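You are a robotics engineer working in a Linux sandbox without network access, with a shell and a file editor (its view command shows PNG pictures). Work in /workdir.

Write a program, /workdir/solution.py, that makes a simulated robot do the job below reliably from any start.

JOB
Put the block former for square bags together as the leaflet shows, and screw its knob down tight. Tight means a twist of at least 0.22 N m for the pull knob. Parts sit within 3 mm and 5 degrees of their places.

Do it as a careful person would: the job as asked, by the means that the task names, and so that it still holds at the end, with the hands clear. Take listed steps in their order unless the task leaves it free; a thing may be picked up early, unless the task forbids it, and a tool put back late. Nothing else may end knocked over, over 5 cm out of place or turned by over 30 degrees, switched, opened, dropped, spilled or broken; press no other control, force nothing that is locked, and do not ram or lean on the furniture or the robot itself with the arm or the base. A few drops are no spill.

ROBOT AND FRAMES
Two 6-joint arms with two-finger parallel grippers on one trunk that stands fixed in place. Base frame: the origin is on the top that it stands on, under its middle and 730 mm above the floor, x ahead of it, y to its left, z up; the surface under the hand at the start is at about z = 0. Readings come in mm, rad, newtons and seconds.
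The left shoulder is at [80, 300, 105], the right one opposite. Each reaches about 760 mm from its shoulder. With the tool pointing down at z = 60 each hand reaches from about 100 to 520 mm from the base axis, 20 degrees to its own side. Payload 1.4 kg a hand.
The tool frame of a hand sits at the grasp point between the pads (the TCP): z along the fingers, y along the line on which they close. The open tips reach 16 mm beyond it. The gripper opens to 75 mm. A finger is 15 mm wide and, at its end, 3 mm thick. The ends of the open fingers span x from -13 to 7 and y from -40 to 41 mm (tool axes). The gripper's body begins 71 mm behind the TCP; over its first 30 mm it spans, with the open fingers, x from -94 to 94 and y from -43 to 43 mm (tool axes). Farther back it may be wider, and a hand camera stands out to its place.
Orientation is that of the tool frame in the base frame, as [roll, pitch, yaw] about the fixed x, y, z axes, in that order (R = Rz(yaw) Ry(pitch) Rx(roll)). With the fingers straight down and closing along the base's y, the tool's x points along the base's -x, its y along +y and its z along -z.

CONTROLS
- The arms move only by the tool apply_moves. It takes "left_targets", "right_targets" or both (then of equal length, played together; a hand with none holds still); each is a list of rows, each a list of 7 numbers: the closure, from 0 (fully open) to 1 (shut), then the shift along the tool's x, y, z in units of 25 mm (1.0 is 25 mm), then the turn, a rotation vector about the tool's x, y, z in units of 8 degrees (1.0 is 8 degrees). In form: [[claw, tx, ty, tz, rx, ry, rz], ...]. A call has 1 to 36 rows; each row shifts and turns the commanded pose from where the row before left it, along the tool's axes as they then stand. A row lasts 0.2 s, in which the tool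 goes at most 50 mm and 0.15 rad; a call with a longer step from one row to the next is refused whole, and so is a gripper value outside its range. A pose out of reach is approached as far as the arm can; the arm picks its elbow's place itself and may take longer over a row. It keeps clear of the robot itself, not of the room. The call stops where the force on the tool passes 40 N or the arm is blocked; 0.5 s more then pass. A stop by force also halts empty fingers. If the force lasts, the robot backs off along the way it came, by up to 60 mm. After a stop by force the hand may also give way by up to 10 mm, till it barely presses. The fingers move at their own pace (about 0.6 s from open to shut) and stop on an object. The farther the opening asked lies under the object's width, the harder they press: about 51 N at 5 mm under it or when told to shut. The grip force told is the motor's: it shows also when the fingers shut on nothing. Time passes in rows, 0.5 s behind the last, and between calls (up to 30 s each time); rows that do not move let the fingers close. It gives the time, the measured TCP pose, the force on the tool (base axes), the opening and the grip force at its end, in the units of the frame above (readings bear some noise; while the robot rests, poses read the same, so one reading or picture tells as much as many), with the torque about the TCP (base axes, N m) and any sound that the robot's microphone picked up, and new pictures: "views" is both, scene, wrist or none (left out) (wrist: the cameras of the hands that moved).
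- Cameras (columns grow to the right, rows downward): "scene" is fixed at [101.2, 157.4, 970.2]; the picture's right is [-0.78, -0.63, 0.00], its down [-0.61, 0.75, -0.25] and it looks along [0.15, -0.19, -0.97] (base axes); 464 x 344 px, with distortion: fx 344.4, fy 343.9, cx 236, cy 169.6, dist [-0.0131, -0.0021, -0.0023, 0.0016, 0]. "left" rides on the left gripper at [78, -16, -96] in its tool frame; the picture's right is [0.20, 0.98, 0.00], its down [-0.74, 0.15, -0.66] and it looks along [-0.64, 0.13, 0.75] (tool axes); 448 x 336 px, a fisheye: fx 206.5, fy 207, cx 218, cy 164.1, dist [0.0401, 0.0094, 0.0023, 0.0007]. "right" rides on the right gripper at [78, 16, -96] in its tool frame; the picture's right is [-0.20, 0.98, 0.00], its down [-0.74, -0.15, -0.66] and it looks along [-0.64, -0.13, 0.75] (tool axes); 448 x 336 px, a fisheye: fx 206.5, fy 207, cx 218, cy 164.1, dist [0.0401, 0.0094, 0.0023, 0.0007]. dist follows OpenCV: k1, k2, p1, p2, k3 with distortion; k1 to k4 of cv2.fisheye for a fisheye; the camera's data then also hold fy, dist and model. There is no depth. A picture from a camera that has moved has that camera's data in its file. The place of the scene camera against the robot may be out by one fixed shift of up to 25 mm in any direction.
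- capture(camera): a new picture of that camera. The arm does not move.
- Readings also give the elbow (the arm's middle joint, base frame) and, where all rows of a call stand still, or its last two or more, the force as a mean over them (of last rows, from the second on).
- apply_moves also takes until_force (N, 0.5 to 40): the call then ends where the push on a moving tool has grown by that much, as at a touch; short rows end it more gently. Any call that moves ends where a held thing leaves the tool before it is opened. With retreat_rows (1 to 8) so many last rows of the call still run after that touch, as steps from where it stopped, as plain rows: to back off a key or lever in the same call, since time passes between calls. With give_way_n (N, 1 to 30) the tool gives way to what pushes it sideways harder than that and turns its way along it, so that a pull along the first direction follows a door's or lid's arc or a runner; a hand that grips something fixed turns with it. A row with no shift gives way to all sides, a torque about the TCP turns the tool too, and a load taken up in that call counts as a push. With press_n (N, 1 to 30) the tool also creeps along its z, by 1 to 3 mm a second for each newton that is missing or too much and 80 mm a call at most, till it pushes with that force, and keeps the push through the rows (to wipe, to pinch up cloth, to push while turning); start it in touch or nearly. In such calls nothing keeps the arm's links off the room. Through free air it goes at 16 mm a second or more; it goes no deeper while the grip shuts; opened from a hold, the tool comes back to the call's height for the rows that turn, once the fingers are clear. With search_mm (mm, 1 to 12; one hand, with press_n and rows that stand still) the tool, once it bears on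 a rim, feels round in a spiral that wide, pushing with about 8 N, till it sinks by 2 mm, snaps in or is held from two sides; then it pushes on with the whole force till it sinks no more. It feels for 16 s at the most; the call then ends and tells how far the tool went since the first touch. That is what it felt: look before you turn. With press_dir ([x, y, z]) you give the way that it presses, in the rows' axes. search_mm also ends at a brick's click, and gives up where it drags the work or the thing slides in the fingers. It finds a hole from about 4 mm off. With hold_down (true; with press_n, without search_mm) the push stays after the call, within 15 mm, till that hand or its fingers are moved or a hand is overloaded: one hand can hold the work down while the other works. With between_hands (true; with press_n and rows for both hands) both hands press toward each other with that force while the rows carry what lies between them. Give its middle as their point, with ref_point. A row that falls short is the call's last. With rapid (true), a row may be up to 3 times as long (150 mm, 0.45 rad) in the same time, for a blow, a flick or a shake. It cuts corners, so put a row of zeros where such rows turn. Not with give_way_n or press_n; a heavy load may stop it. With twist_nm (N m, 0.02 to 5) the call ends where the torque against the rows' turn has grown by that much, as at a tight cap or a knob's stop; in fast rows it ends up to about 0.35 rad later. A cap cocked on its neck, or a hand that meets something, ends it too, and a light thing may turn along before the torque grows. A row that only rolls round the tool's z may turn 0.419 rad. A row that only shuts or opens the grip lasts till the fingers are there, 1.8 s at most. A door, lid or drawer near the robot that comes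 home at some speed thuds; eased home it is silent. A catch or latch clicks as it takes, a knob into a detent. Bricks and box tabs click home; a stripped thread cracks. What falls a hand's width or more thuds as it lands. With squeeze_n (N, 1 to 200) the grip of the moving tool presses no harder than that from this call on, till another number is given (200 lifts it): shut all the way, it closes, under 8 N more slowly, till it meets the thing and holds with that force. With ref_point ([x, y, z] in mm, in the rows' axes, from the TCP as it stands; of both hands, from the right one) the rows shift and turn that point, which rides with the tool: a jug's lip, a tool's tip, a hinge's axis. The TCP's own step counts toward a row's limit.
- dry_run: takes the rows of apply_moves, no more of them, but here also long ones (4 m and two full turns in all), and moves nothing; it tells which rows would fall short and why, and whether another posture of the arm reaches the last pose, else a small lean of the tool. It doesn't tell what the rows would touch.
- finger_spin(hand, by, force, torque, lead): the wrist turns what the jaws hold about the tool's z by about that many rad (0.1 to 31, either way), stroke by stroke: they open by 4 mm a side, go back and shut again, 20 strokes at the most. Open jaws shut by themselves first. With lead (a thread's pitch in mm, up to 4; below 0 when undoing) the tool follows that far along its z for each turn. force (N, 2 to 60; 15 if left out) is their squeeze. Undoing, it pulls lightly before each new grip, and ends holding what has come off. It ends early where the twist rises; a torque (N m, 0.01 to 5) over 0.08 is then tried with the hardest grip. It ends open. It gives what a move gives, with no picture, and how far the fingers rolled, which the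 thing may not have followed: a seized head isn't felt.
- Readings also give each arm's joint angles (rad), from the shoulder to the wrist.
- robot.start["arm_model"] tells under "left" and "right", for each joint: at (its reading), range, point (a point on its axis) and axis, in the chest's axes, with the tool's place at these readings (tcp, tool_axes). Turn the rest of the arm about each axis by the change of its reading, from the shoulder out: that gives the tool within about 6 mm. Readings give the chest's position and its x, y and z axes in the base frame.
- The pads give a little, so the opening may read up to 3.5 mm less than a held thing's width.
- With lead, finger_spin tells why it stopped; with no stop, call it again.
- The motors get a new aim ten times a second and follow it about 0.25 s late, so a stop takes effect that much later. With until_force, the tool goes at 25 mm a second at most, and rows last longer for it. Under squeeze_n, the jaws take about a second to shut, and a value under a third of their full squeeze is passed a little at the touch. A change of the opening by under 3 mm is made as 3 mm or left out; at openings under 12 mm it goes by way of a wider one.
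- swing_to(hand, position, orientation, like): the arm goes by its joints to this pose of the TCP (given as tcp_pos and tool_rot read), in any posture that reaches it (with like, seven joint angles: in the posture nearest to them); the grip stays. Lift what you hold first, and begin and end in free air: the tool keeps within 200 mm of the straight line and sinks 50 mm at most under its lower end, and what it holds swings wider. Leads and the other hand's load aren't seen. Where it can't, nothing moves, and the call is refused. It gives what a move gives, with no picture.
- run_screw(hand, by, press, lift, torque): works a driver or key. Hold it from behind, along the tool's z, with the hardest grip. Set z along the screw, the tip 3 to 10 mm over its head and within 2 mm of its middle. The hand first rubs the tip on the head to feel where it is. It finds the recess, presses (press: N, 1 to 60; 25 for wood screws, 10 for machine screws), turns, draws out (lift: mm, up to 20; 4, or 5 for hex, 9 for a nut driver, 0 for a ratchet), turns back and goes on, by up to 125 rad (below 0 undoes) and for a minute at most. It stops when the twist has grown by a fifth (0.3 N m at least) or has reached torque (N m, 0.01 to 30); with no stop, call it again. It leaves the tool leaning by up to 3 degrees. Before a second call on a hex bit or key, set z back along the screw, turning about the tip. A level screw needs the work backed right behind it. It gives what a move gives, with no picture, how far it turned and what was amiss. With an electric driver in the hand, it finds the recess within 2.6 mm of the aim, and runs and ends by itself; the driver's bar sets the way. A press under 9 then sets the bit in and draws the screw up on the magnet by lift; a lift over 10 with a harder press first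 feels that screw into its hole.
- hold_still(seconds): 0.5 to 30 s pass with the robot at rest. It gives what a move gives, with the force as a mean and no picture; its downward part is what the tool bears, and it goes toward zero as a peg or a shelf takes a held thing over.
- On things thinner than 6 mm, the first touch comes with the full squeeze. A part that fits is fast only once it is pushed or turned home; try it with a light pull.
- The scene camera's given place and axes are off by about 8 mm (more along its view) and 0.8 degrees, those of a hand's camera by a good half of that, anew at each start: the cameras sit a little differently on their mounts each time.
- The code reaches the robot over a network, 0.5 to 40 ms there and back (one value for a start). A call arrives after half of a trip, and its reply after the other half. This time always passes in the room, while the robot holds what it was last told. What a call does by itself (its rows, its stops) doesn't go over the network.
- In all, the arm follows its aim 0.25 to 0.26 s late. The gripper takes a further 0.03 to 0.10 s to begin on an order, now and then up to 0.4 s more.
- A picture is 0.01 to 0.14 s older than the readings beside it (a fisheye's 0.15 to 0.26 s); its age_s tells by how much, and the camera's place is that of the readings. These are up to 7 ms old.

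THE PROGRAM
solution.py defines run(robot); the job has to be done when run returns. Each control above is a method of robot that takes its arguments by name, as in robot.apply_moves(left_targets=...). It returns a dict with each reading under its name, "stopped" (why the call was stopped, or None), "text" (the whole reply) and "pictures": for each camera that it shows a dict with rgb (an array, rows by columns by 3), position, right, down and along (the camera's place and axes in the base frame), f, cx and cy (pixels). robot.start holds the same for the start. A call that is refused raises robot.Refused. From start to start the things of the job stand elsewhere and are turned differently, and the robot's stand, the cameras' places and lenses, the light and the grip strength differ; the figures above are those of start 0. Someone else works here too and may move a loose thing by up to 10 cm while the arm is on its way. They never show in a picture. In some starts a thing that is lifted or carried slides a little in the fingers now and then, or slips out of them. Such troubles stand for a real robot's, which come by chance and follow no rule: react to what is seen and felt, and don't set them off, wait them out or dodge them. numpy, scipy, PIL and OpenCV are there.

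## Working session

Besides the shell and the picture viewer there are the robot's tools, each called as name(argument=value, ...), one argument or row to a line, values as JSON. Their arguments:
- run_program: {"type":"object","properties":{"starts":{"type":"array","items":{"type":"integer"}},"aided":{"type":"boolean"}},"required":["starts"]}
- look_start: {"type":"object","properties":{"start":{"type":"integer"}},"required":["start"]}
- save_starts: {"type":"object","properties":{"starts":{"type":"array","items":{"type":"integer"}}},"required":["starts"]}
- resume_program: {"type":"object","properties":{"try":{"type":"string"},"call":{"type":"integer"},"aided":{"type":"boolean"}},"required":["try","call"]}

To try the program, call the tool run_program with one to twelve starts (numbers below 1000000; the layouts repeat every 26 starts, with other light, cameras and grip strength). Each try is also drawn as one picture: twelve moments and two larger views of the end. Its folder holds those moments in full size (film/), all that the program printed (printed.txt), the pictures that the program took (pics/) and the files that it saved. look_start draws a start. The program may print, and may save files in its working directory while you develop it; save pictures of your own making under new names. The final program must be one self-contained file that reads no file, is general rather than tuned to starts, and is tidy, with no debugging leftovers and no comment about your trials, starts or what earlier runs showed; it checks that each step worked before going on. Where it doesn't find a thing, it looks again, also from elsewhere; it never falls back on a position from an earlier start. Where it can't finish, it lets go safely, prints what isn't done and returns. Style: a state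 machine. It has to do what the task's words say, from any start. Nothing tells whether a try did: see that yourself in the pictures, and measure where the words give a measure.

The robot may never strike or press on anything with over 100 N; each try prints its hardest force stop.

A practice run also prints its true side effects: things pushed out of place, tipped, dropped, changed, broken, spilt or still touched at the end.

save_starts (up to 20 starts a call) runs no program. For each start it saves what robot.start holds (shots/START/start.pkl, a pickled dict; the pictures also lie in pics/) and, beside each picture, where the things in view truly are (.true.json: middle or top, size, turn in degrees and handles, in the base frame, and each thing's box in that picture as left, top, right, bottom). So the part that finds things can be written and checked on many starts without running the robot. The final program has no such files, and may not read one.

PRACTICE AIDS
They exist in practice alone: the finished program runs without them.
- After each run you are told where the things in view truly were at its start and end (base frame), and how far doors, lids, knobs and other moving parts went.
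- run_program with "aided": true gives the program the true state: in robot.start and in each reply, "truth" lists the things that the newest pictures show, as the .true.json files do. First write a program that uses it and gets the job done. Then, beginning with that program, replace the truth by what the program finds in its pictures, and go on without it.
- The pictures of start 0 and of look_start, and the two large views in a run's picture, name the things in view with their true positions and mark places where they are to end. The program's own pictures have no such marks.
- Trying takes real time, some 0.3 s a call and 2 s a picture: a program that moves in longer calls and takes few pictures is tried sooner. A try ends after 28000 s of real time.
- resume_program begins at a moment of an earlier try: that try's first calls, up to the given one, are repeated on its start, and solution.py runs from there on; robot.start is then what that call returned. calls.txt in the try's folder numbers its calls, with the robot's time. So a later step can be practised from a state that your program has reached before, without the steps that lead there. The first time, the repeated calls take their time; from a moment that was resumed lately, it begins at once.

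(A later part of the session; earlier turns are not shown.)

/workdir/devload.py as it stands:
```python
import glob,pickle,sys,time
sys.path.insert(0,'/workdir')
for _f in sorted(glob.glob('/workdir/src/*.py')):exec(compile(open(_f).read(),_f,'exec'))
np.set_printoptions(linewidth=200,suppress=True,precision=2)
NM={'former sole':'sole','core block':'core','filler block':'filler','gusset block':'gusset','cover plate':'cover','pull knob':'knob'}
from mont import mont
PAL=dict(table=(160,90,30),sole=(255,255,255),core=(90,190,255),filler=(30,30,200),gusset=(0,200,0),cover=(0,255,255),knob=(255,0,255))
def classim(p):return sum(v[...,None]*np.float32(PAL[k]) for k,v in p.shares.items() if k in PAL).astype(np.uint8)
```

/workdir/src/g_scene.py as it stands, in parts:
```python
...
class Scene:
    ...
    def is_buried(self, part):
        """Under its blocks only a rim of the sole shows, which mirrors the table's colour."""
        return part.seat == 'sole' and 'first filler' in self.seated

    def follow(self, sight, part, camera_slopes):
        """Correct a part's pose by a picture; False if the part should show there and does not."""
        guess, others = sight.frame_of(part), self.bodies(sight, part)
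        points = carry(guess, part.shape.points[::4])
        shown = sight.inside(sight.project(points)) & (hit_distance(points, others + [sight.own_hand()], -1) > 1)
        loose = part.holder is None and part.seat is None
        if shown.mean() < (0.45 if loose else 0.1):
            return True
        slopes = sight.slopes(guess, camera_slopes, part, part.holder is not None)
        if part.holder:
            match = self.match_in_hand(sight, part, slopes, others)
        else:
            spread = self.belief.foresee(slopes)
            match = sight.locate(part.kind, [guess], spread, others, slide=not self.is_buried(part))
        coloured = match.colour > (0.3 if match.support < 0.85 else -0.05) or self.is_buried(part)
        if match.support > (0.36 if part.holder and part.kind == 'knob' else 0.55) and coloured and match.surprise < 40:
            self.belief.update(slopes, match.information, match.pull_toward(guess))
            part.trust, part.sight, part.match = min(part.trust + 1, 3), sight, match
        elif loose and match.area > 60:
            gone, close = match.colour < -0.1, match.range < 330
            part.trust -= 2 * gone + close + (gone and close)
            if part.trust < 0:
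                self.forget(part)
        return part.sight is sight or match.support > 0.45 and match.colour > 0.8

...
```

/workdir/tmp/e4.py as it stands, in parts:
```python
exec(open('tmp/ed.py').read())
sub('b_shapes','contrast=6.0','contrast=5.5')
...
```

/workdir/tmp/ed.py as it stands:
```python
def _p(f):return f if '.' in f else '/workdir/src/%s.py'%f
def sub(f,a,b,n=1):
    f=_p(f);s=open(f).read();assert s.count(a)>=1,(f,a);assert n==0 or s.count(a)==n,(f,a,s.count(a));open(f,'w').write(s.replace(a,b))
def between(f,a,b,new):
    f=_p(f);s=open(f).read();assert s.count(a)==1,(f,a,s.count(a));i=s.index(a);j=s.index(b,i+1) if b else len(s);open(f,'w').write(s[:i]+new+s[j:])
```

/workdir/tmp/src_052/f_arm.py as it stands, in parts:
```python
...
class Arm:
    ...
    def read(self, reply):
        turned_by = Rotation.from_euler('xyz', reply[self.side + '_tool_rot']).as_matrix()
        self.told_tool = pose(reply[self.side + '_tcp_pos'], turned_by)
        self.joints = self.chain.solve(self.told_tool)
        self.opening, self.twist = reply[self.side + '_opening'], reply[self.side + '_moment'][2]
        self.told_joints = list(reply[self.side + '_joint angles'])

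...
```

```bash
cd /workdir && sed -n '/^\[357/,/^\[405/p' runs/057_start219/log.txt | grep -v creep | cut -c1-220; echo; sed -n '/^\[87 /,/^\[135/p' runs/057_start221/log.txt | grep -v creep| cut -c1-220
```

```text
[357 t608] look 75 l cov= s0.95 c0.98 u1, gus= s0.64 c0.93 u0, sol= FAIL s0.52 c0.62 u0 
[357 t608]   MISFIT ccor[0.2, 1.1, 0.9] ffil[0.9, 0.9, 0.8] sfil[0.2, 0.7, 1.1] fgus[1.3, 0.7, 0.7] sgus[0.5, 0.4, 1.3] ccov[1.4, 0.2, 0.3] | TRUE 
[357 t608] STATE plan
[357 t608] >> the left hand takes the knob to a free spot
[357 t608] STATE approach
[360 t616] look 76 l kno s0.90 c0.03 u2, gus= s0.57 c0.96 u1, sol= s0.81 c-0.22 u4 
[360 t616] STATE grasp
[363 t620] look 77 l kno s0.90 c0.09 u5, sol= s0.79 c-0.58 u2 
[371 t630] look 78 l kno* FAIL s0.65 c0.25 u2 
[371 t630] >> grasp: the knob is not seen in the hand
[371 t630] STATE recover
[372 t631] STATE put_away
[373 t633] STATE set_down
[375 t637] look 79 l kno* FAIL s0.69 c0.29 u3, gus= s0.67 c0.99 u1, fil= FAIL s0.00 c-0.40 u0, sol= s0.83 c-0.17 u0 
[379 t642] STATE release
[383 t647] look 80 l kno FAIL s0.84 c-0.06 u0, cov= s0.94 c0.99 u1, gus= s0.68 c0.95 u3 
[383 t647] >> release: the knob is not seen where it was put
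[383 t647]   MISFIT ccor[0.7, 1.1, 0.4] ffil[1.1, 0.8, 0.4] sfil[1.0, 0.6, 0.8] fgus[1.4, 0.7, 0.3] sgus[1.1, 0.2, 1.2] ccov[2.3, 0.0, 0.2] | TRUE 
[383 t647] STATE recover
[386 t652] STATE review
[388 t658] look 81 l kno s0.85 c0.62 u0, gus= s0.74 c0.97 u1, cov= s0.93 c0.95 u1, fil= FAIL s0.00 c-0.37 u0, cor= FAIL s0.00 c-8.47 u0, sol= FAIL s0.31 c-0.38 u0, fil= FAIL s0.00 c-0.52 u0, gus= FAIL s0.00 c-0.09 u0 
[388 t658] STATE plan
[388 t658] >> the left hand takes the knob to its seat
[388 t658] STATE approach
[391 t663]   FIND_FORMER False [0. 0. 0. 0. 0. 0.]
[391 t663] look 82 l kno s0.84 c0.54 u0, gus= FAIL s0.53 c0.95 u1, cov= FAIL s0.00 c-0.00 u0, fil= FAIL s0.00 c-3.36 u0, cor= FAIL s0.00 c-0.56 u0, sol= s0.91 c-1.37 u3, fil= FAIL s0.86 c-0.22 u1, gus= FAIL s0.00 c-0.01 
[391 t663] STATE grasp
[394 t668]   FIND_FORMER False [0. 0. 0. 0. 0. 0.]
[394 t668] look 83 l kno s0.84 c0.88 u2, gus= FAIL s0.00 c0.29 u0 
[402 t678] look 84 l kno* s0.71 c0.86 u1, gus= FAIL s0.51 c0.90 u3 
[402 t678] STATE bring
[404 t683] look 85 l kno* s0.63 c0.82 u0, cov= s0.94 c0.98 u2, cor= FAIL s0.00 c-9.31 u0 
[406 t685] look 86 l kno* s0.63 c0.74 u0, cov= s0.93 c0.96 u19, gus= s0.66 c0.73 u0 
[408 t688] STATE align
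[410 t691]   settle miss 0.5 -0.1,0.5,-0.9
[411 t692] look 87 l kno* s0.54 c0.67 u2, cov= s0.81 c0.93 u6, gus= s0.71 c0.87 u2, fil= FAIL s0.24 c0.01 u0, cor= FAIL s0.49 c0.59 u2, sol= FAIL s0.00 c0.41 u0, fil= FAIL s0.76 c-0.02 u1, gus= FAIL s0.00 c-0.38 u0 
[414 t700]   settle miss 0.3 0.5,-1.1,0.9 1,0.5,-1.2 0.3,0.1,0.5
[415 t700] look 88 l kno* s0.55 c0.66 u1, cov= s0.78 c0.93 u0, gus= s0.63 c0.87 u0, fil= FAIL s0.30 c-0.03 u0, cor= FAIL s0.45 c0.56 u1, sol= FAIL s0.00 c-0.62 u0, fil= FAIL s0.77 c-0.06 u1, gus= FAIL s0.00 c-0.41 u0 
[415 t700] STATE start_thread
[424 t714] STATE wind
[426 t721] look 89 l kno= s0.77 c0.64 u6, cov= s0.89 c0.98 u7, fil= s0.83 c0.82 u3, gus= s0.90 c0.91 u1, cor= s0.77 c0.87 u4, sol= s0.68 c-4.65 u4, fil= s0.84 c0.80 u1, gus= s0.82 c0.92 u1 
[428 t726]   settle miss 0.6 -1.8,-2.8,-1.1 0.5,-0.2,-0.6
[433 t735]   wound 164 twist 0.00
[433 t735] STATE wind
[435 t742] look 90 l kno= s0.77 c0.60 u1, cov= s0.89 c0.99 u2, fil= s0.85 c0.81 u2, gus= s0.90 c0.92 u1, cor= s0.80 c0.88 u2, sol= s0.59 c-4.71 u0, fil= s0.86 c0.79 u1, gus= s0.84 c0.92 u1 
[436 t744]   settle miss 1.0 -0.7,-0.7,-1.8
[441 t754]   wound 308 twist 0.00
[441 t754] STATE wind
[443 t760] look 91 l kno= s0.80 c0.57 u1, cov= s0.89 c0.99 u3, fil= s0.79 c0.80 u2, gus= s0.92 c0.92 u0, cor= s0.82 c0.89 u2, sol= s0.59 c-5.39 u0, fil= s0.89 c0.77 u0, gus= s0.87 c0.90 u1 
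[444 t763]   settle miss 0.2 0,-0,-0.4
[449 t773]   wound 452 twist 0.00
[449 t773] STATE wind
[451 t779] look 92 l kno= s0.80 c0.59 u1, cov= s0.89 c0.99 u3, fil= s0.80 c0.80 u1, gus= s0.91 c0.91 u0, cor= s0.81 c0.88 u2, sol= FAIL s0.54 c-3.31 u1, fil= s0.87 c0.79 u1, gus= s0.86 c0.91 u1 
[452 t782]   settle miss 0.9 0.9,-0.3,-0.2
[457 t791]   wound 596 twist 0.00
[457 t791] STATE wind
[459 t798] look 93 l kno= s0.78 c0.61 u1, cov= s0.87 c0.99 u3, fil= s0.83 c0.81 u1, gus= s0.90 c0.92 u0, cor= s0.77 c0.88 u1, sol= s0.56 c-4.13 u1, fil= s0.86 c0.79 u0, gus= s0.86 c0.91 u1 
[460 t800]   settle miss 0.7 -0.4,0.4,-1.5
[465 t811]   wound 740 twist 0.00
[465 t811] STATE wind
[467 t818] look 94 l kno= s0.77 c0.58 u1, cov= s0.89 c0.98 u2, fil= s0.76 c0.81 u1, gus= s0.91 c0.92 u0, cor= s0.81 c0.88 u2, sol= s0.61 c-5.23 u1, fil= s0.87 c0.78 u1, gus= s0.85 c0.90 u1 
[468 t820]   settle miss 0.4 -0.4,-0.1,0.1
[473 t830]   wound 884 twist 0.00
[473 t830] STATE wind
[475 t837] look 95 l kno= s0.78 c0.55 u1, cov= s0.89 c0.99 u2, fil= s0.85 c0.80 u1, gus= s0.92 c0.91 u0, cor= s0.83 c0.89 u1, sol= s0.63 c-6.06 u0, fil= s0.89 c0.76 u1, gus= s0.86 c0.91 u1 
[476 t839]   settle miss 0.7 -0.2,-0.7,-1
[481 t849]   wound 1021 twist 0.00
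[481 t849] STATE wind
[483 t856] look 96 l kno= s0.76 c0.58 u1, cov= s0.89 c0.99 u4, fil= s0.72 c0.80 u1, gus= s0.90 c0.91 u1, cor= s0.80 c0.88 u1, sol= s0.61 c-5.20 u1, fil= s0.88 c0.77 u0, gus= s0.84 c0.91 u1 
[484 t858]   settle miss 0.7 0.2,0.7,0.3
[489 t868]   wound 1159 twist 0.00
[489 t868] STATE wind
[491 t875] look 97 l kno= s0.82 c0.60 u1, cov= s0.88 c0.98 u2, fil= s0.68 c0.81 u1, gus= s0.89 c0.92 u1, cor= s0.80 c0.87 u1, sol= s0.57 c-9.65 u0, fil= s0.85 c0.78 u1, gus= s0.82 c0.90 u1 
[492 t877]   settle miss 1.6 -0.1,-1.6,1.9
[497 t887]   wound 1297 twist 0.00
[497 t887] STATE wind
[499 t894] look 98 l kno= s0.82 c0.57 u1, cov= s0.88 c0.99 u4, fil= s0.77 c0.79 u1, gus= s0.91 c0.91 u0, cor= s0.82 c0.88 u0, sol= s0.75 c-29.82 u0, fil= s0.88 c0.75 u1, gus= s0.85 c0.90 u1 
[500 t896]   settle miss 0.5 -0.2,0.4,-0.5
[505 t906]   wound 1434 twist 0.00
[505 t906] STATE wind
[507 t913] look 99 l kno= s0.81 c0.57 u1, cov= s0.89 c0.99 u2, fil= s0.81 c0.81 u1, gus= s0.91 c0.91 u1, cor= s0.81 c0.88 u1, sol= FAIL s0.51 c-12.32 u1, fil= s0.87 c0.77 u1, gus= s0.84 c0.90 u1 
[508 t915]   settle miss 0.3 0,0.3,0.4
[513 t925]   wound 1572 twist 0.00
[513 t925] STATE wind
[515 t932] look 100 l kno= s0.84 c0.58 u1, cov= s0.88 c0.98 u4, fil= s0.81 c0.80 u1, gus= s0.91 c0.91 u1, cor= s0.81 c0.88 u1, sol= s0.66 c-12.10 u1, fil= s0.88 c0.75 u1, gus= s0.86 c0.89 u1 
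[516 t934]   settle miss 0.2 0.1,0.1,0.1
[521 t944]   wound 1709 twist 0.00
[521 t944] STATE wind
[523 t950] look 101 l kno= s0.80 c0.59 u1, cov= s0.88 c0.98 u3, fil= s0.78 c0.80 u1, gus= s0.90 c0.91 u1, cor= s0.81 c0.87 u1, sol= s0.64 c-8.79 u0, fil= s0.87 c0.77 u0, gus= s0.84 c0.89 u1 
[524 t953]   settle miss 0.9 0.9,0.3,-0.2
[529 t962]   wound 1846 twist 0.00
[529 t962] STATE tighten
[531 t967] look 102 l kno= s0.85 c0.67 u1, cov= s0.88 c0.98 u3, gus= s0.77 c0.90 u1, fil= s0.79 c0.80 u0, cor= s0.74 c0.86 u1, sol= FAIL s0.00 c-42.16 u0, fil= s0.94 c0.85 u1, gus= s0.91 c0.91 u1 
[532 t969]   settle miss 1.5 -1.2,-1,0.7
[543 t984] look 103 l kno= s0.89 c0.74 u1, cov= s0.87 c0.98 u3, gus= s0.66 c0.81 u0, fil= s0.79 c0.64 u1, cor= s0.77 c0.86 u0, sol= FAIL s0.47 c-0.64 u0, fil= s0.76 c0.64 u1, gus= s0.89 c0.84 u0 
[543 t984]   MISFIT ccor[0.1, 1.0, 1.0] ffil[1.0, 1.0, 1.0] sfil[0.8, 0.9, 0.3] fgus[1.6, 0.6, 0.8] sgus[1.1, 0.6, 0.2] ccov[0.7, -0.2, 0.4] kkno[1.1, -1.2, 4.7] | TRUE 
[543 t984]   wound 1846 twist 0.49
[543 t984] STATE finish
[544 t989] >> The former is put together, and its knob is tight with 0.49 N m.
[544 t989] real 962 s cpu 96

[87 t168] look 22 l sol= s0.83 c0.92 u2, cor s0.82 c0.82 u10 
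[87 t168]   MISFIT  | TRUE 
[87 t168] STATE plan
[87 t168] >> the left hand takes the core to its seat
[87 t168] STATE approach
[90 t174] look 23 l cor s0.84 c0.76 u1, sol= s0.84 c0.94 u2 
[90 t174] STATE grasp
[93 t178] look 24 l cor s0.83 c0.76 u3, fil s0.83 c0.83 u1, sol= s0.89 c0.96 u1 
[101 t188] look 25 l cor* FAIL s0.43 c0.49 u1, fil s0.81 c0.87 u1, sol= s0.87 c0.94 u1 
[101 t188] >> grasp: the core is not seen in the hand
[101 t188] STATE recover
[102 t191] STATE put_away
[103 t192] STATE set_down
[105 t196] look 26 l cor* s0.76 c0.82 u2, sol= s0.85 c0.92 u3 
[109 t202] STATE release
[113 t207] look 27 l cor s0.80 c0.82 u1, sol= s0.86 c0.95 u1 
[113 t207]   MISFIT  | TRUE 
[113 t207] STATE plan
[113 t207] >> the right hand takes the core to its seat
[113 t207] STATE approach
[117 t223] look 28 r cor s0.87 c0.76 u10, sol= s0.95 c0.93 u3 
[117 t223] STATE grasp
[120 t233] look 29 r cor s0.88 c0.72 u4, sol= s0.94 c0.93 u1 
[128 t243] look 30 r cor* s0.79 c0.69 u0, sol= s0.94 c0.93 u1 
[128 t243] STATE bring
[130 t246] look 31 r cor* s0.82 c0.78 u0, sol= s0.90 c0.90 u0 
[132 t249] look 32 r cor* s0.81 c0.79 u0, sol= s0.91 c0.92 u5 
[134 t252] STATE align
```

```bash
cd /workdir && python3 mont.py tmp/m.png 3 0.47 runs/057_start219/dbg_076.jpg runs/057_start219/dbg_078.jpg runs/057_start219/dbg_080.jpg runs/057_start221/dbg_024.jpg runs/057_start221/dbg_025.jpg runs/057_start221/dbg_026.jpg; cat src/d_vision.py | sed -n 1,75p
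```

```text
# ----------------------------------------------------------------------------
# Pictures, and fitting a shape's edges to them
# ----------------------------------------------------------------------------
# Mean and spread of redness, blueness and brightness, once the camera's cast is taken out
COLOURS = {'table': ((-0.13, 0.10, 4.72), (0.035, 0.028, 0.3)), 'sole': ((0.0, -0.01, 4.9), (0.025, 0.04, 0.3)),
           'core': ((0.20, -0.32, 4.4), (0.04, 0.06, 0.4)), 'filler': ((0.31, -0.21, 3.8), (0.07, 0.07, 0.42)),
           'gusset': ((-0.48, -0.27, 4.0), (0.12, 0.1, 0.45)), 'cover': ((0.22, -1.05, 4.6), (0.05, 0.22, 0.4)),
           'knob': ((-0.03, 0.03, 3.6), (0.06, 0.05, 0.42))}


def hues_of(rgb):
    red, green, blue = np.log(cv2.GaussianBlur(rgb.astype(np.float32), (0, 0), 0.6) + 6).transpose(2, 0, 1)
    return np.stack([red - green, blue - green, (red + green + blue) / 3], -1)


def colour_cast(rgb):
    """How a camera's colours are off, judged by the blue table top, which has to be in the picture."""
    hues = hues_of(rgb).reshape(-1, 3)
    hues = hues[(hues[:, 2] > np.median(hues[:, 2]) - 0.3) & (hues[:, 1] > -0.08)]
    blueness = hues[:, 1] - hues[:, 0]
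    table = hues[np.abs(blueness - np.percentile(blueness, 88) + 0.02) < 0.07]
    return np.median(table, axis=0) - COLOURS['table'][0]


def colour_shares(rgb, cast):
    """For each known colour, how likely each pixel is to show it; glare cuts off the red and green of warm colours."""
    hues, glaring = hues_of(rgb) - np.float32(cast), (rgb[..., 0] > 243) & (rgb[..., 2] < 185)
    hues[glaring, 0] = np.maximum(hues[glaring, 0], COLOURS['core'][0][0])
    hues[glaring & (rgb[..., 1] > 240), 1] -= 0.4
    odds = {name: (1 + (((hues - np.float32(mean)) / np.float32(spread)) ** 2).sum(-1) / 5) ** -4 / np.prod(spread)
            for name, (mean, spread) in COLOURS.items()}
    total = sum(odds.values()) + 0.5
    return {name: (value / total).astype(np.float32) for name, value in odds.items()}


class Picture:
    def __init__(self, data, cast):
        rgb = data['rgb'].astype(np.float32)
        self.height, self.width = rgb.shape[:2]
        self.focal = np.array([data['f'], data.get('fy', data['f'])])
        self.middle = np.array([data['cx'], data['cy']])
        self.lens = np.array(data.get('dist', [0.0] * 5))
        self.fisheye = data.get('model') == 'fisheye'
        u, _, v = np.linalg.svd(np.array([data['right'], data['down'], data['along']]).T)
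        self.told_pose = pose(data['position'], u @ v)
        unlit = (cv2.blur(rgb.max(2), (3, 3)) < 9).astype(np.uint8)
        rows, columns = np.indices(unlit.shape)
        unlit[np.hypot(columns - self.middle[0], rows - self.middle[1]) < 0.45 * self.width] = 0
        unlit *= self.fisheye
        self.usable = self.open_view = cv2.erode(1 - unlit, np.ones((7, 7), np.uint8), borderValue=0) > 0
        self.pixel_rays = self.rays(np.stack([columns, rows], -1))
        self.shares = colour_shares(rgb, cast)
        self.shares['paper'] = self.shares['sole']
        grey = rgb.mean(2, keepdims=True)
        self.tones = np.concatenate([grey, 1.5 * (rgb - grey)], 2) * np.float32(np.exp(-cast[2]))

    def camera(self):
        return self.told_pose

    def project(self, points):
        """Pixels of points given in the camera's frame."""
        k = self.lens
        if self.fisheye:
            aside = np.maximum(np.hypot(points[..., 0], points[..., 1]), 1e-9)
            angle = np.minimum(np.arctan2(aside, points[..., 2]), 1.7)
            a2 = angle * angle
            bent = angle * (1 + a2 * (k[0] + a2 * (k[1] + a2 * (k[2] + a2 * k[3]))))
            return points[..., :2] * (bent / aside)[..., None] * self.focal + self.middle
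        flat = points[..., :2] / np.maximum(points[..., 2:], 1e-3)
        r2 = np.minimum((flat * flat).sum(-1, keepdims=True), 1.5)
        return flat * (1 + r2 * (k[0] + r2 * k[1])) * self.focal + self.middle

    def rays(self, pixels):
        """Unit rays through pixels, in the camera's frame."""
        flat = (np.asarray(pixels, float) - self.middle) / self.focal
```

View /workdir/tmp/m.png

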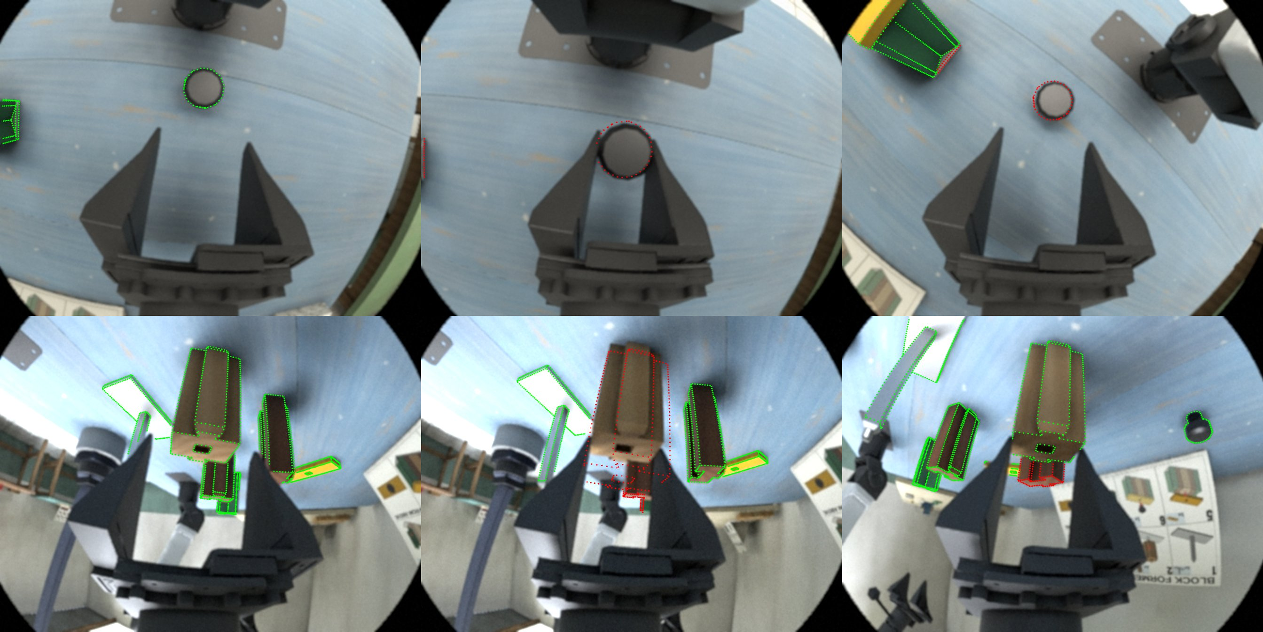

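```bash
cd /workdir && python3 - <<'E'
exec(open('tmp/ed.py').read())
sub('g_scene','''        coloured = match.colour > (0.3 if match.support < 0.85 else -0.05) or self.is_buried(part)
''','''        may_shine = part.kind == 'knob' or match.support > 0.85
        coloured = match.colour > (-0.08 if may_shine else 0.3) or self.is_buried(part)
''')
E
cat tmp/exp_drop.py; cp tmp/exp_drop.py tmp/exp.py; cat solution.py
```

```text
_rng=np.random.default_rng(int(time.time()*1000)%100000+os.getpid())
_grasp=Job.grasp
def grasp(self):
    r=_grasp(self)
    DEV['drop']=DEV.get('drops',0)<4 and _rng.random()<0.4
    return r
Job.grasp=grasp
_send2=Arm.send
def send(self,rows,**k):
    if DEV.get('drop') and self.load is not None and len(rows)>6:
        DEV['drop']=False;DEV['drops']=DEV.get('drops',0)+1
        n=int(_rng.integers(3,min(len(rows)-2,13)));c=max(0,1-(JOB.move.grasp.width+9)/FULL_OPENING)
        rows=rows[:n]+[[c]+r[1:] for r in rows[n:n+3]]
        _send2(self,rows);say('>> INJECTED drop of',self.load.kind,'at',self.load.middle().round())
        self.command,self.in_step=self.told_tool,False
        raise Stopped('dropped')
    return _send2(self,rows,**k)
Arm.send=send
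_step2=Job.step
def step(self,state):
    def wrapped():
        try:return state()
        except (ValueError,LookupError,cv2.error):
            import traceback;say('CRASH caught',traceback.format_exc().replace('\n',' | ')[-290:]);raise
    wrapped.__name__=state.__name__
    return _step2(self,state if state==self.abandon else wrapped)
Job.step=step
exec(open('/workdir/devload.py').read())
exec(open('/workdir/devhooks.py').read())
exec(open('/workdir/tmp/exp.py').read())
```

```bash
cd /workdir && ls && ls tmp | head -80 && cat solution.py && cat tmp/exp.py && wc -l src/*.py
```

```text
__pycache__
cam.py
dev.py
devhooks.py
devload.py
kin.py
kinfit.py
kinfit2.py
meas.py
meas2.py
mont.py
pics
runs
shapes_dev.py
shots
solution.py
src
start0
t_kin.py
tmp
tri.py
a.png
al.py
b.png
build.py
cb.py
cb2.py
cls.py
col.pkl
col.py
cov.py
dev_stub.py
dims.pkl
drift.py
dry.py
dry2.py
dry3.py
dry4.py
dry5.py
e1.py
e2.py
e3.py
e4.py
ed.py
ends.py
exp.py
exp_drop.py
exp_knob.py
exp_stop.py
expo.py
feas.py
feas2.py
ff.py
fing.py
finger.pkl
fingfit.py
fingfit2.py
fits.pkl
fr.py
gaps.py
idle.py
ins.py
ins2.py
ins3.png
ins3.py
ins4.py
ins5.py
j1.py
j2.py
jl.py
kdbg.py
kfit.py
kn.py
kn2.py
lay.png
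lay.py
layouts.pkl
ldbg.py
lg.py
log.txt
lrect.py
m.jpg
m.png
m0.png
m1.png
m2.png
miss.py
miss2.py
near.py
o1.txt
o2.txt
p_c.png
p_d.png
p_de.png
plan.py
plan2.py
prop.py
q.py
res.py
resume.txt
rp.py
exec(open('/workdir/devload.py').read())
exec(open('/workdir/devhooks.py').read())
exec(open('/workdir/tmp/exp.py').read())
_rng=np.random.default_rng(int(time.time()*1000)%100000+os.getpid())
_grasp=Job.grasp
def grasp(self):
    r=_grasp(self)
    DEV['drop']=DEV.get('drops',0)<4 and _rng.random()<0.4
    return r
Job.grasp=grasp
_send2=Arm.send
def send(self,rows,**k):
    if DEV.get('drop') and self.load is not None and len(rows)>6:
        DEV['drop']=False;DEV['drops']=DEV.get('drops',0)+1
        n=int(_rng.integers(3,min(len(rows)-2,13)));c=max(0,1-(JOB.move.grasp.width+9)/FULL_OPENING)
        rows=rows[:n]+[[c]+r[1:] for r in rows[n:n+3]]
        _send2(self,rows);say('>> INJECTED drop of',self.load.kind,'at',self.load.middle().round())
        self.command,self.in_step=self.told_tool,False
        raise Stopped('dropped')
    return _send2(self,rows,**k)
Arm.send=send
_step2=Job.step
def step(self,state):
    def wrapped():
        try:return state()
        except (ValueError,LookupError,cv2.error):
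            import traceback;say('CRASH caught',traceback.format_exc().replace('\n',' | ')[-290:]);raise
    wrapped.__name__=state.__name__
    return _step2(self,state if state==self.abandon else wrapped)
Job.step=step
    91 src/a_geometry.py
   275 src/b_shapes.py
    97 src/c_kinematics.py
   232 src/d_vision.py
    39 src/e_belief.py
   253 src/f_arm.py
   564 src/g_scene.py
   113 src/h_room.py
   318 src/i_planner.py
   602 src/j_job.py
  2584 total
```

run_program(
  starts=[273,274,275,276,277,278,279,280,281,282,283,284],
)

```text
start 273: the program ran to its end; ended at 1443 s after 747 calls; force stops 0; side effects: none; picture: runs/058_start273/film.png
truly, at the start (base frame, mm): former sole middle [224.0, 202.0, 63.0], turned -9.0 degrees; core block middle [229.0, 64.0, 50.0], turned 8.0 degrees; filler block middle [227.0, -70.0, 50.0], turned 60.0 degrees; gusset block middle [309.0, 352.0, 50.0], turned 0.0 degrees; filler block middle [324.0, 13.0, 50.0], turned -16.0 degrees; gusset block middle [207.0, -225.0, 50.0], turned 83.0 degrees; cover plate middle [396.0, -210.0, 6.0], turned -142.0 degrees; pull knob middle [454.0, 173.0, 18.0], turned 53.0 degrees; leaflet middle [653.0, -45.0, 133.0], turned -93.0 degrees; banded white bag stack middle [660.0, 510.0, 19.0], turned 2.0 degrees
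truly, at the end (base frame, mm): former sole middle [156.0, 42.0, 63.0], turned -101.0 degrees; filler block middle [162.0, 77.0, 56.0], turned 80.0 degrees; gusset block middle [146.0, -13.0, 56.0], turned -100.0 degrees; gusset block middle [166.0, 97.0, 56.0], turned 80.0 degrees; cover plate middle [157.0, 42.0, 112.0], turned -101.0 degrees; pull knob middle [156.0, 42.0, 135.0], turned -174.0 degrees

start 274: the program ran to its end; ended at 1481 s after 738 calls; force stops 0; side effects: bf plate was dropped, not set down; bf core was dropped, not set down; picture: runs/058_start274/film.png
truly, at the start (base frame, mm): former sole middle [461.0, 54.0, 63.0], turned 147.0 degrees; core block middle [180.0, 87.0, 50.0], turned -122.0 degrees; filler block middle [319.0, 144.0, 50.0], turned 142.0 degrees; gusset block middle [315.0, 341.0, 50.0], turned -117.0 degrees; filler block middle [201.0, -15.0, 50.0], turned 45.0 degrees; gusset block middle [198.0, -145.0, 50.0], turned 153.0 degrees; cover plate middle [319.0, -147.0, 6.0], turned 43.0 degrees; pull knob middle [531.0, 214.0, 18.0], turned 10.0 degrees; leaflet middle [482.0, -241.0, 133.0], turned -134.0 degrees
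truly, at the end (base frame, mm): former sole middle [306.0, -17.0, 63.0], turned 84.0 degrees; core block middle [305.0, -17.0, 56.0], turned -96.0 degrees; filler block middle [309.0, 18.0, 56.0], turned 84.0 degrees; gusset block middle [311.0, 39.0, 56.0], turned 84.0 degrees; filler block middle [301.0, -52.0, 56.0], turned -97.0 degrees; gusset block middle [299.0, -73.0, 56.0], turned -97.0 degrees; cover plate middle [306.0, -16.0, 112.0], turned -96.0 degrees; pull knob middle [306.0, -17.0, 135.0], turned 158.0 degrees; leaflet middle [482.0, -241.0, 133.0], turned -134.0 degrees

start 275: the program ran to its end; ended at 1123 s after 624 calls; force stops 0; side effects: none; picture: runs/058_start275/film.png
truly, at the start (base frame, mm): former sole middle [393.0, 11.0, 63.0], turned -53.0 degrees; core block middle [220.0, 221.0, 50.0], turned -160.0 degrees; filler block middle [362.0, 155.0, 50.0], turned 90.0 degrees; gusset block middle [283.0, 72.0, 50.0], turned 6.0 degrees; filler block middle [259.0, -192.0, 50.0], turned 166.0 degrees; gusset block middle [220.0, -56.0, 50.0], turned 16.0 degrees; cover plate middle [399.0, -174.0, 6.0], turned 81.0 degrees; pull knob middle [327.0, 227.0, 18.0], turned 77.0 degrees; leaflet middle [594.0, 53.0, 133.0], turned -87.0 degrees; banded white bag stack middle [610.0, 560.0, 19.0], turned 2.0 degrees
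truly, at the end (base frame, mm): former sole middle [162.0, 74.0, 63.0], turned -109.0 degrees; core block middle [162.0, 74.0, 56.0], turned 71.0 degrees; filler block middle [174.0, 108.0, 56.0], turned 70.0 degrees; gusset block middle [144.0, 21.0, 56.0], turned -108.0 degrees; filler block middle [151.0, 41.0, 56.0], turned -108.0 degrees; gusset block middle [181.0, 129.0, 56.0], turned 71.0 degrees; cover plate middle [162.0, 74.0, 112.0], turned 71.0 degrees; pull knob middle [162.0, 74.0, 135.0], turned -90.0 degrees

start 276: the program ran to its end; ended at 1360 s after 706 calls; force stops 0; side effects: bf plate was dropped, not set down; bf cheek0 was dropped, not set down; picture: runs/058_start276/film.png
truly, at the start (base frame, mm): former sole middle [545.0, 316.0, 63.0], turned 36.0 degrees; core block middle [485.0, 432.0, 50.0], turned 74.0 degrees; filler block middle [281.0, 232.0, 50.0], turned 32.0 degrees; gusset block middle [398.0, 287.0, 50.0], turned 102.0 degrees; filler block middle [364.0, -24.0, 50.0], turned 107.0 degrees; gusset block middle [275.0, 112.0, 50.0], turned 80.0 degrees; cover plate middle [111.0, -159.0, 6.0], turned -64.0 degrees; pull knob middle [470.0, -27.0, 18.0], turned -45.0 degrees; leaflet middle [597.0, -132.0, 133.0], turned -133.0 degrees
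truly, at the end (base frame, mm): former sole middle [208.0, -22.0, 63.0], turned -81.0 degrees; core block middle [209.0, -22.0, 56.0], turned 99.0 degrees; filler block middle [214.0, -56.0, 56.0], turned -81.0 degrees; gusset block middle [217.0, -77.0, 56.0], turned -81.0 degrees; filler block middle [203.0, 13.0, 56.0], turned 98.0 degrees; gusset block middle [200.0, 34.0, 56.0], turned 98.0 degrees; cover plate middle [209.0, -22.0, 112.0], turned -81.0 degrees; pull knob middle [208.0, -22.0, 135.0], turned -42.0 degrees

start 277: the program ran to its end; ended at 1345 s after 750 calls; force stops 0; side effects: bf filler0 was dropped, not set down; picture: runs/058_start277/film.png
truly, at the start (base frame, mm): former sole middle [466.0, 254.0, 63.0], turned 25.0 degrees; core block middle [307.0, 192.0, 50.0], turned 180.0 degrees; filler block middle [581.0, 317.0, 50.0], turned 112.0 degrees; gusset block middle [485.0, 85.0, 50.0], turned 41.0 degrees; filler block middle [385.0, 122.0, 50.0], turned 135.0 degrees; gusset block middle [128.0, -38.0, 50.0], turned -108.0 degrees; cover plate middle [142.0, 56.0, 6.0], turned -46.0 degrees; pull knob middle [399.0, 356.0, 18.0], turned 113.0 degrees; leaflet middle [598.0, -34.0, 133.0], turned -139.0 degrees
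truly, at the end (base frame, mm): former sole middle [282.0, 47.0, 63.0], turned -62.0 degrees; core block middle [282.0, 47.0, 56.0], turned 119.0 degrees; filler block middle [299.0, 16.0, 56.0], turned -61.0 degrees; gusset block middle [256.0, 96.0, 56.0], turned 119.0 degrees; filler block middle [266.0, 78.0, 56.0], turned 119.0 degrees; gusset block middle [310.0, -2.0, 56.0], turned -61.0 degrees; cover plate middle [283.0, 47.0, 112.0], turned -60.0 degrees; pull knob middle [282.0, 47.0, 135.0], turned -68.0 degrees

start 278: the program ran to its end; ended at 1555 s after 746 calls; force stops 0; side effects: none; picture: runs/058_start278/film.png
truly, at the start (base frame, mm): former sole middle [185.0, 40.0, 63.0], turned -103.0 degrees; core block middle [283.0, 173.0, 50.0], turned 82.0 degrees; filler block middle [436.0, 235.0, 50.0], turned -133.0 degrees; gusset block middle [299.0, 351.0, 50.0], turned 158.0 degrees; filler block middle [303.0, 82.0, 50.0], turned -48.0 degrees; gusset block middle [437.0, 89.0, 50.0], turned -19.0 degrees; cover plate middle [406.0, -38.0, 6.0], turned 102.0 degrees; pull knob middle [170.0, 268.0, 18.0], turned 98.0 degrees; leaflet middle [636.0, 202.0, 133.0], turned -97.0 degrees
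truly, at the end (base frame, mm): former sole middle [214.0, -43.0, 63.0], turned -70.0 degrees; core block middle [214.0, -44.0, 56.0], turned 110.0 degrees; filler block middle [202.0, -11.0, 56.0], turned 110.0 degrees; gusset block middle [194.0, 9.0, 56.0], turned 110.0 degrees; filler block middle [226.0, -77.0, 56.0], turned -70.0 degrees; gusset block middle [233.0, -97.0, 56.0], turned -71.0 degrees; cover plate middle [214.0, -43.0, 112.0], turned 110.0 degrees; pull knob middle [214.0, -43.0, 135.0], turned -87.0 degrees

start 279: the program ran to its end; ended at 1714 s after 869 calls; force stops 0; side effects: bf core was dropped, not set down; bf sole was dropped, not set down; picture: runs/058_start279/film.png
truly, at the start (base frame, mm): former sole middle [319.0, 239.0, 63.0], turned -12.0 degrees; core block middle [461.0, 322.0, 50.0], turned 179.0 degrees; filler block middle [478.0, 178.0, 50.0], turned 82.0 degrees; gusset block middle [697.0, 346.0, 50.0], turned -127.0 degrees; filler block middle [280.0, 119.0, 50.0], turned -51.0 degrees; gusset block middle [368.0, 139.0, 50.0], turned 131.0 degrees; cover plate middle [95.0, 115.0, 6.0], turned 26.0 degrees; pull knob middle [369.0, 525.0, 18.0], turned 68.0 degrees; leaflet middle [622.0, 56.0, 133.0], turned -144.0 degrees
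truly, at the end (base frame, mm): former sole middle [207.0, -25.0, 63.0], turned -79.0 degrees; core block middle [207.0, -25.0, 56.0], turned 101.0 degrees; filler block middle [215.0, -60.0, 56.0], turned -78.0 degrees; gusset block middle [219.0, -81.0, 56.0], turned -78.0 degrees; filler block middle [201.0, 9.0, 56.0], turned 101.0 degrees; gusset block middle [196.0, 30.0, 56.0], turned 101.0 degrees; cover plate middle [207.0, -25.0, 112.0], turned 102.0 degrees; pull knob middle [207.0, -25.0, 135.0], turned -126.0 degrees

start 280: the program ran to its end; ended at 1274 s after 675 calls; force stops 0; side effects: bf cheek0 was dropped, not set down; picture: runs/058_start280/film.png
truly, at the start (base frame, mm): former sole middle [119.0, 73.0, 63.0], turned 102.0 degrees; core block middle [359.0, -10.0, 50.0], turned -132.0 degrees; filler block middle [300.0, 505.0, 50.0], turned 113.0 degrees; gusset block middle [265.0, 322.0, 50.0], turned 134.0 degrees; filler block middle [249.0, -162.0, 50.0], turned -79.0 degrees; gusset block middle [299.0, 124.0, 50.0], turned -101.0 degrees; cover plate middle [62.0, -109.0, 6.0], turned 1.0 degrees; pull knob middle [400.0, 84.0, 18.0], turned -43.0 degrees; leaflet middle [595.0, 115.0, 133.0], turned -94.0 degrees; banded white bag stack middle [610.0, 660.0, 19.0], turned 2.0 degrees
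truly, at the end (base frame, mm): former sole middle [209.0, 6.0, 63.0], turned 102.0 degrees; core block middle [210.0, 7.0, 56.0], turned -79.0 degrees; filler block middle [203.0, 42.0, 56.0], turned 101.0 degrees; gusset block middle [199.0, 63.0, 56.0], turned 101.0 degrees; filler block middle [217.0, -27.0, 56.0], turned -79.0 degrees; gusset block middle [221.0, -48.0, 56.0], turned -79.0 degrees; cover plate middle [209.0, 7.0, 112.0], turned -78.0 degrees; pull knob middle [209.0, 6.0, 135.0], turned -43.0 degrees

start 281: the program ran to its end; ended at 2078 s after 950 calls; force stops 0; side effects: none; picture: runs/058_start281/film.png
truly, at the start (base frame, mm): former sole middle [385.0, 196.0, 63.0], turned -1.0 degrees; core block middle [356.0, -32.0, 50.0], turned 96.0 degrees; filler block middle [155.0, 72.0, 50.0], turned -84.0 degrees; gusset block middle [128.0, -79.0, 50.0], turned -168.0 degrees; filler block middle [469.0, -258.0, 50.0], turned -20.0 degrees; gusset block middle [264.0, -350.0, 50.0], turned 31.0 degrees; cover plate middle [292.0, -147.0, 6.0], turned -32.0 degrees; pull knob middle [301.0, 59.0, 18.0], turned 155.0 degrees; leaflet middle [622.0, -58.0, 133.0], turned -89.0 degrees; banded white bag stack middle [660.0, 510.0, 19.0], turned 2.0 degrees
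truly, at the end (base frame, mm): former sole middle [228.0, -53.0, 63.0], turned -82.0 degrees; core block middle [228.0, -53.0, 56.0], turned 98.0 degrees; filler block middle [233.0, -88.0, 56.0], turned -82.0 degrees; gusset block middle [236.0, -109.0, 56.0], turned -82.0 degrees; filler block middle [224.0, -18.0, 56.0], turned 97.0 degrees; gusset block middle [221.0, 3.0, 56.0], turned 97.0 degrees; cover plate middle [228.0, -52.0, 112.0], turned 98.0 degrees; pull knob middle [228.0, -53.0, 135.0], turned -85.0 degrees

start 282: the program ran to its end; ended at 1221 s after 654 calls; force stops 0; side effects: none; picture: runs/058_start282/film.png
truly, at the start (base frame, mm): former sole middle [135.0, 43.0, 63.0], turned 140.0 degrees; core block middle [376.0, 303.0, 50.0], turned -68.0 degrees; filler block middle [298.0, -42.0, 50.0], turned 118.0 degrees; gusset block middle [396.0, 0.0, 50.0], turned 107.0 degrees; filler block middle [332.0, 172.0, 50.0], turned 31.0 degrees; gusset block middle [457.0, -82.0, 50.0], turned 92.0 degrees; cover plate middle [281.0, -164.0, 6.0], turned -2.0 degrees; pull knob middle [262.0, 84.0, 18.0], turned -111.0 degrees; leaflet middle [639.0, -18.0, 133.0], turned -93.0 degrees; banded white bag stack middle [660.0, 610.0, 19.0], turned 2.0 degrees
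truly, at the end (base frame, mm): former sole middle [169.0, 23.0, 63.0], turned 81.0 degrees; core block middle [168.0, 24.0, 56.0], turned -100.0 degrees; filler block middle [175.0, 58.0, 56.0], turned 80.0 degrees; gusset block middle [179.0, 79.0, 56.0], turned 80.0 degrees; cover plate middle [169.0, 23.0, 112.0], turned -99.0 degrees; pull knob middle [169.0, 23.0, 135.0], turned 153.0 degrees

start 283: the program ran to its end; ended at 1452 s after 749 calls; force stops 0; side effects: none; picture: runs/058_start283/film.png
truly, at the start (base frame, mm): former sole middle [457.0, -149.0, 63.0], turned 110.0 degrees; core block middle [449.0, 142.0, 50.0], turned -168.0 degrees; filler block middle [172.0, 187.0, 50.0], turned -126.0 degrees; gusset block middle [368.0, 210.0, 50.0], turned 119.0 degrees; filler block middle [212.0, -174.0, 50.0], turned -119.0 degrees; gusset block middle [357.0, -226.0, 50.0], turned -102.0 degrees; cover plate middle [283.0, -343.0, 6.0], turned -147.0 degrees; pull knob middle [207.0, 126.0, 18.0], turned -90.0 degrees; leaflet middle [660.0, 56.0, 133.0], turned -93.0 degrees; banded white bag stack middle [660.0, 510.0, 19.0], turned 2.0 degrees
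truly, at the end (base frame, mm): former sole middle [245.0, -17.0, 63.0], turned 79.0 degrees; core block middle [244.0, -17.0, 56.0], turned 79.0 degrees; filler block middle [251.0, 17.0, 56.0], turned 79.0 degrees; gusset block middle [255.0, 38.0, 56.0], turned 79.0 degrees; filler block middle [237.0, -52.0, 56.0], turned -101.0 degrees; gusset block middle [233.0, -72.0, 56.0], turned -101.0 degrees; cover plate middle [245.0, -17.0, 112.0], turned -101.0 degrees; pull knob middle [245.0, -17.0, 135.0], turned -93.0 degrees

start 284: the program ran to its end; ended at 1567 s after 821 calls; force stops 0; side effects: none; picture: runs/058_start284/film.png
truly, at the start (base frame, mm): former sole middle [323.0, -29.0, 63.0], turned -76.0 degrees; core block middle [469.0, -213.0, 50.0], turned -29.0 degrees; filler block middle [220.0, 39.0, 50.0], turned -96.0 degrees; gusset block middle [245.0, -137.0, 50.0], turned 11.0 degrees; filler block middle [368.0, -347.0, 50.0], turned -127.0 degrees; gusset block middle [524.0, -354.0, 50.0], turned -59.0 degrees; cover plate middle [523.0, -481.0, 6.0], turned 60.0 degrees; pull knob middle [377.0, -243.0, 18.0], turned 103.0 degrees; banded white bag stack middle [247.0, 474.0, 19.0], turned 47.0 degrees; leaflet middle [699.0, -9.0, 133.0], turned -40.0 degrees
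truly, at the end (base frame, mm): former sole middle [345.0, -3.0, 63.0], turned -107.0 degrees; core block middle [346.0, -2.0, 56.0], turned -108.0 degrees; filler block middle [357.0, 31.0, 56.0], turned 72.0 degrees; gusset block middle [364.0, 52.0, 56.0], turned 72.0 degrees; filler block middle [335.0, -36.0, 56.0], turned -108.0 degrees; gusset block middle [329.0, -56.0, 56.0], turned -108.0 degrees; cover plate middle [346.0, -2.0, 112.0], turned 73.0 degrees; pull knob middle [345.0, -3.0, 135.0], turned -16.0 degrees; banded white bag stack middle [247.0, 474.0, 19.0], turned 47.0 degrees
```

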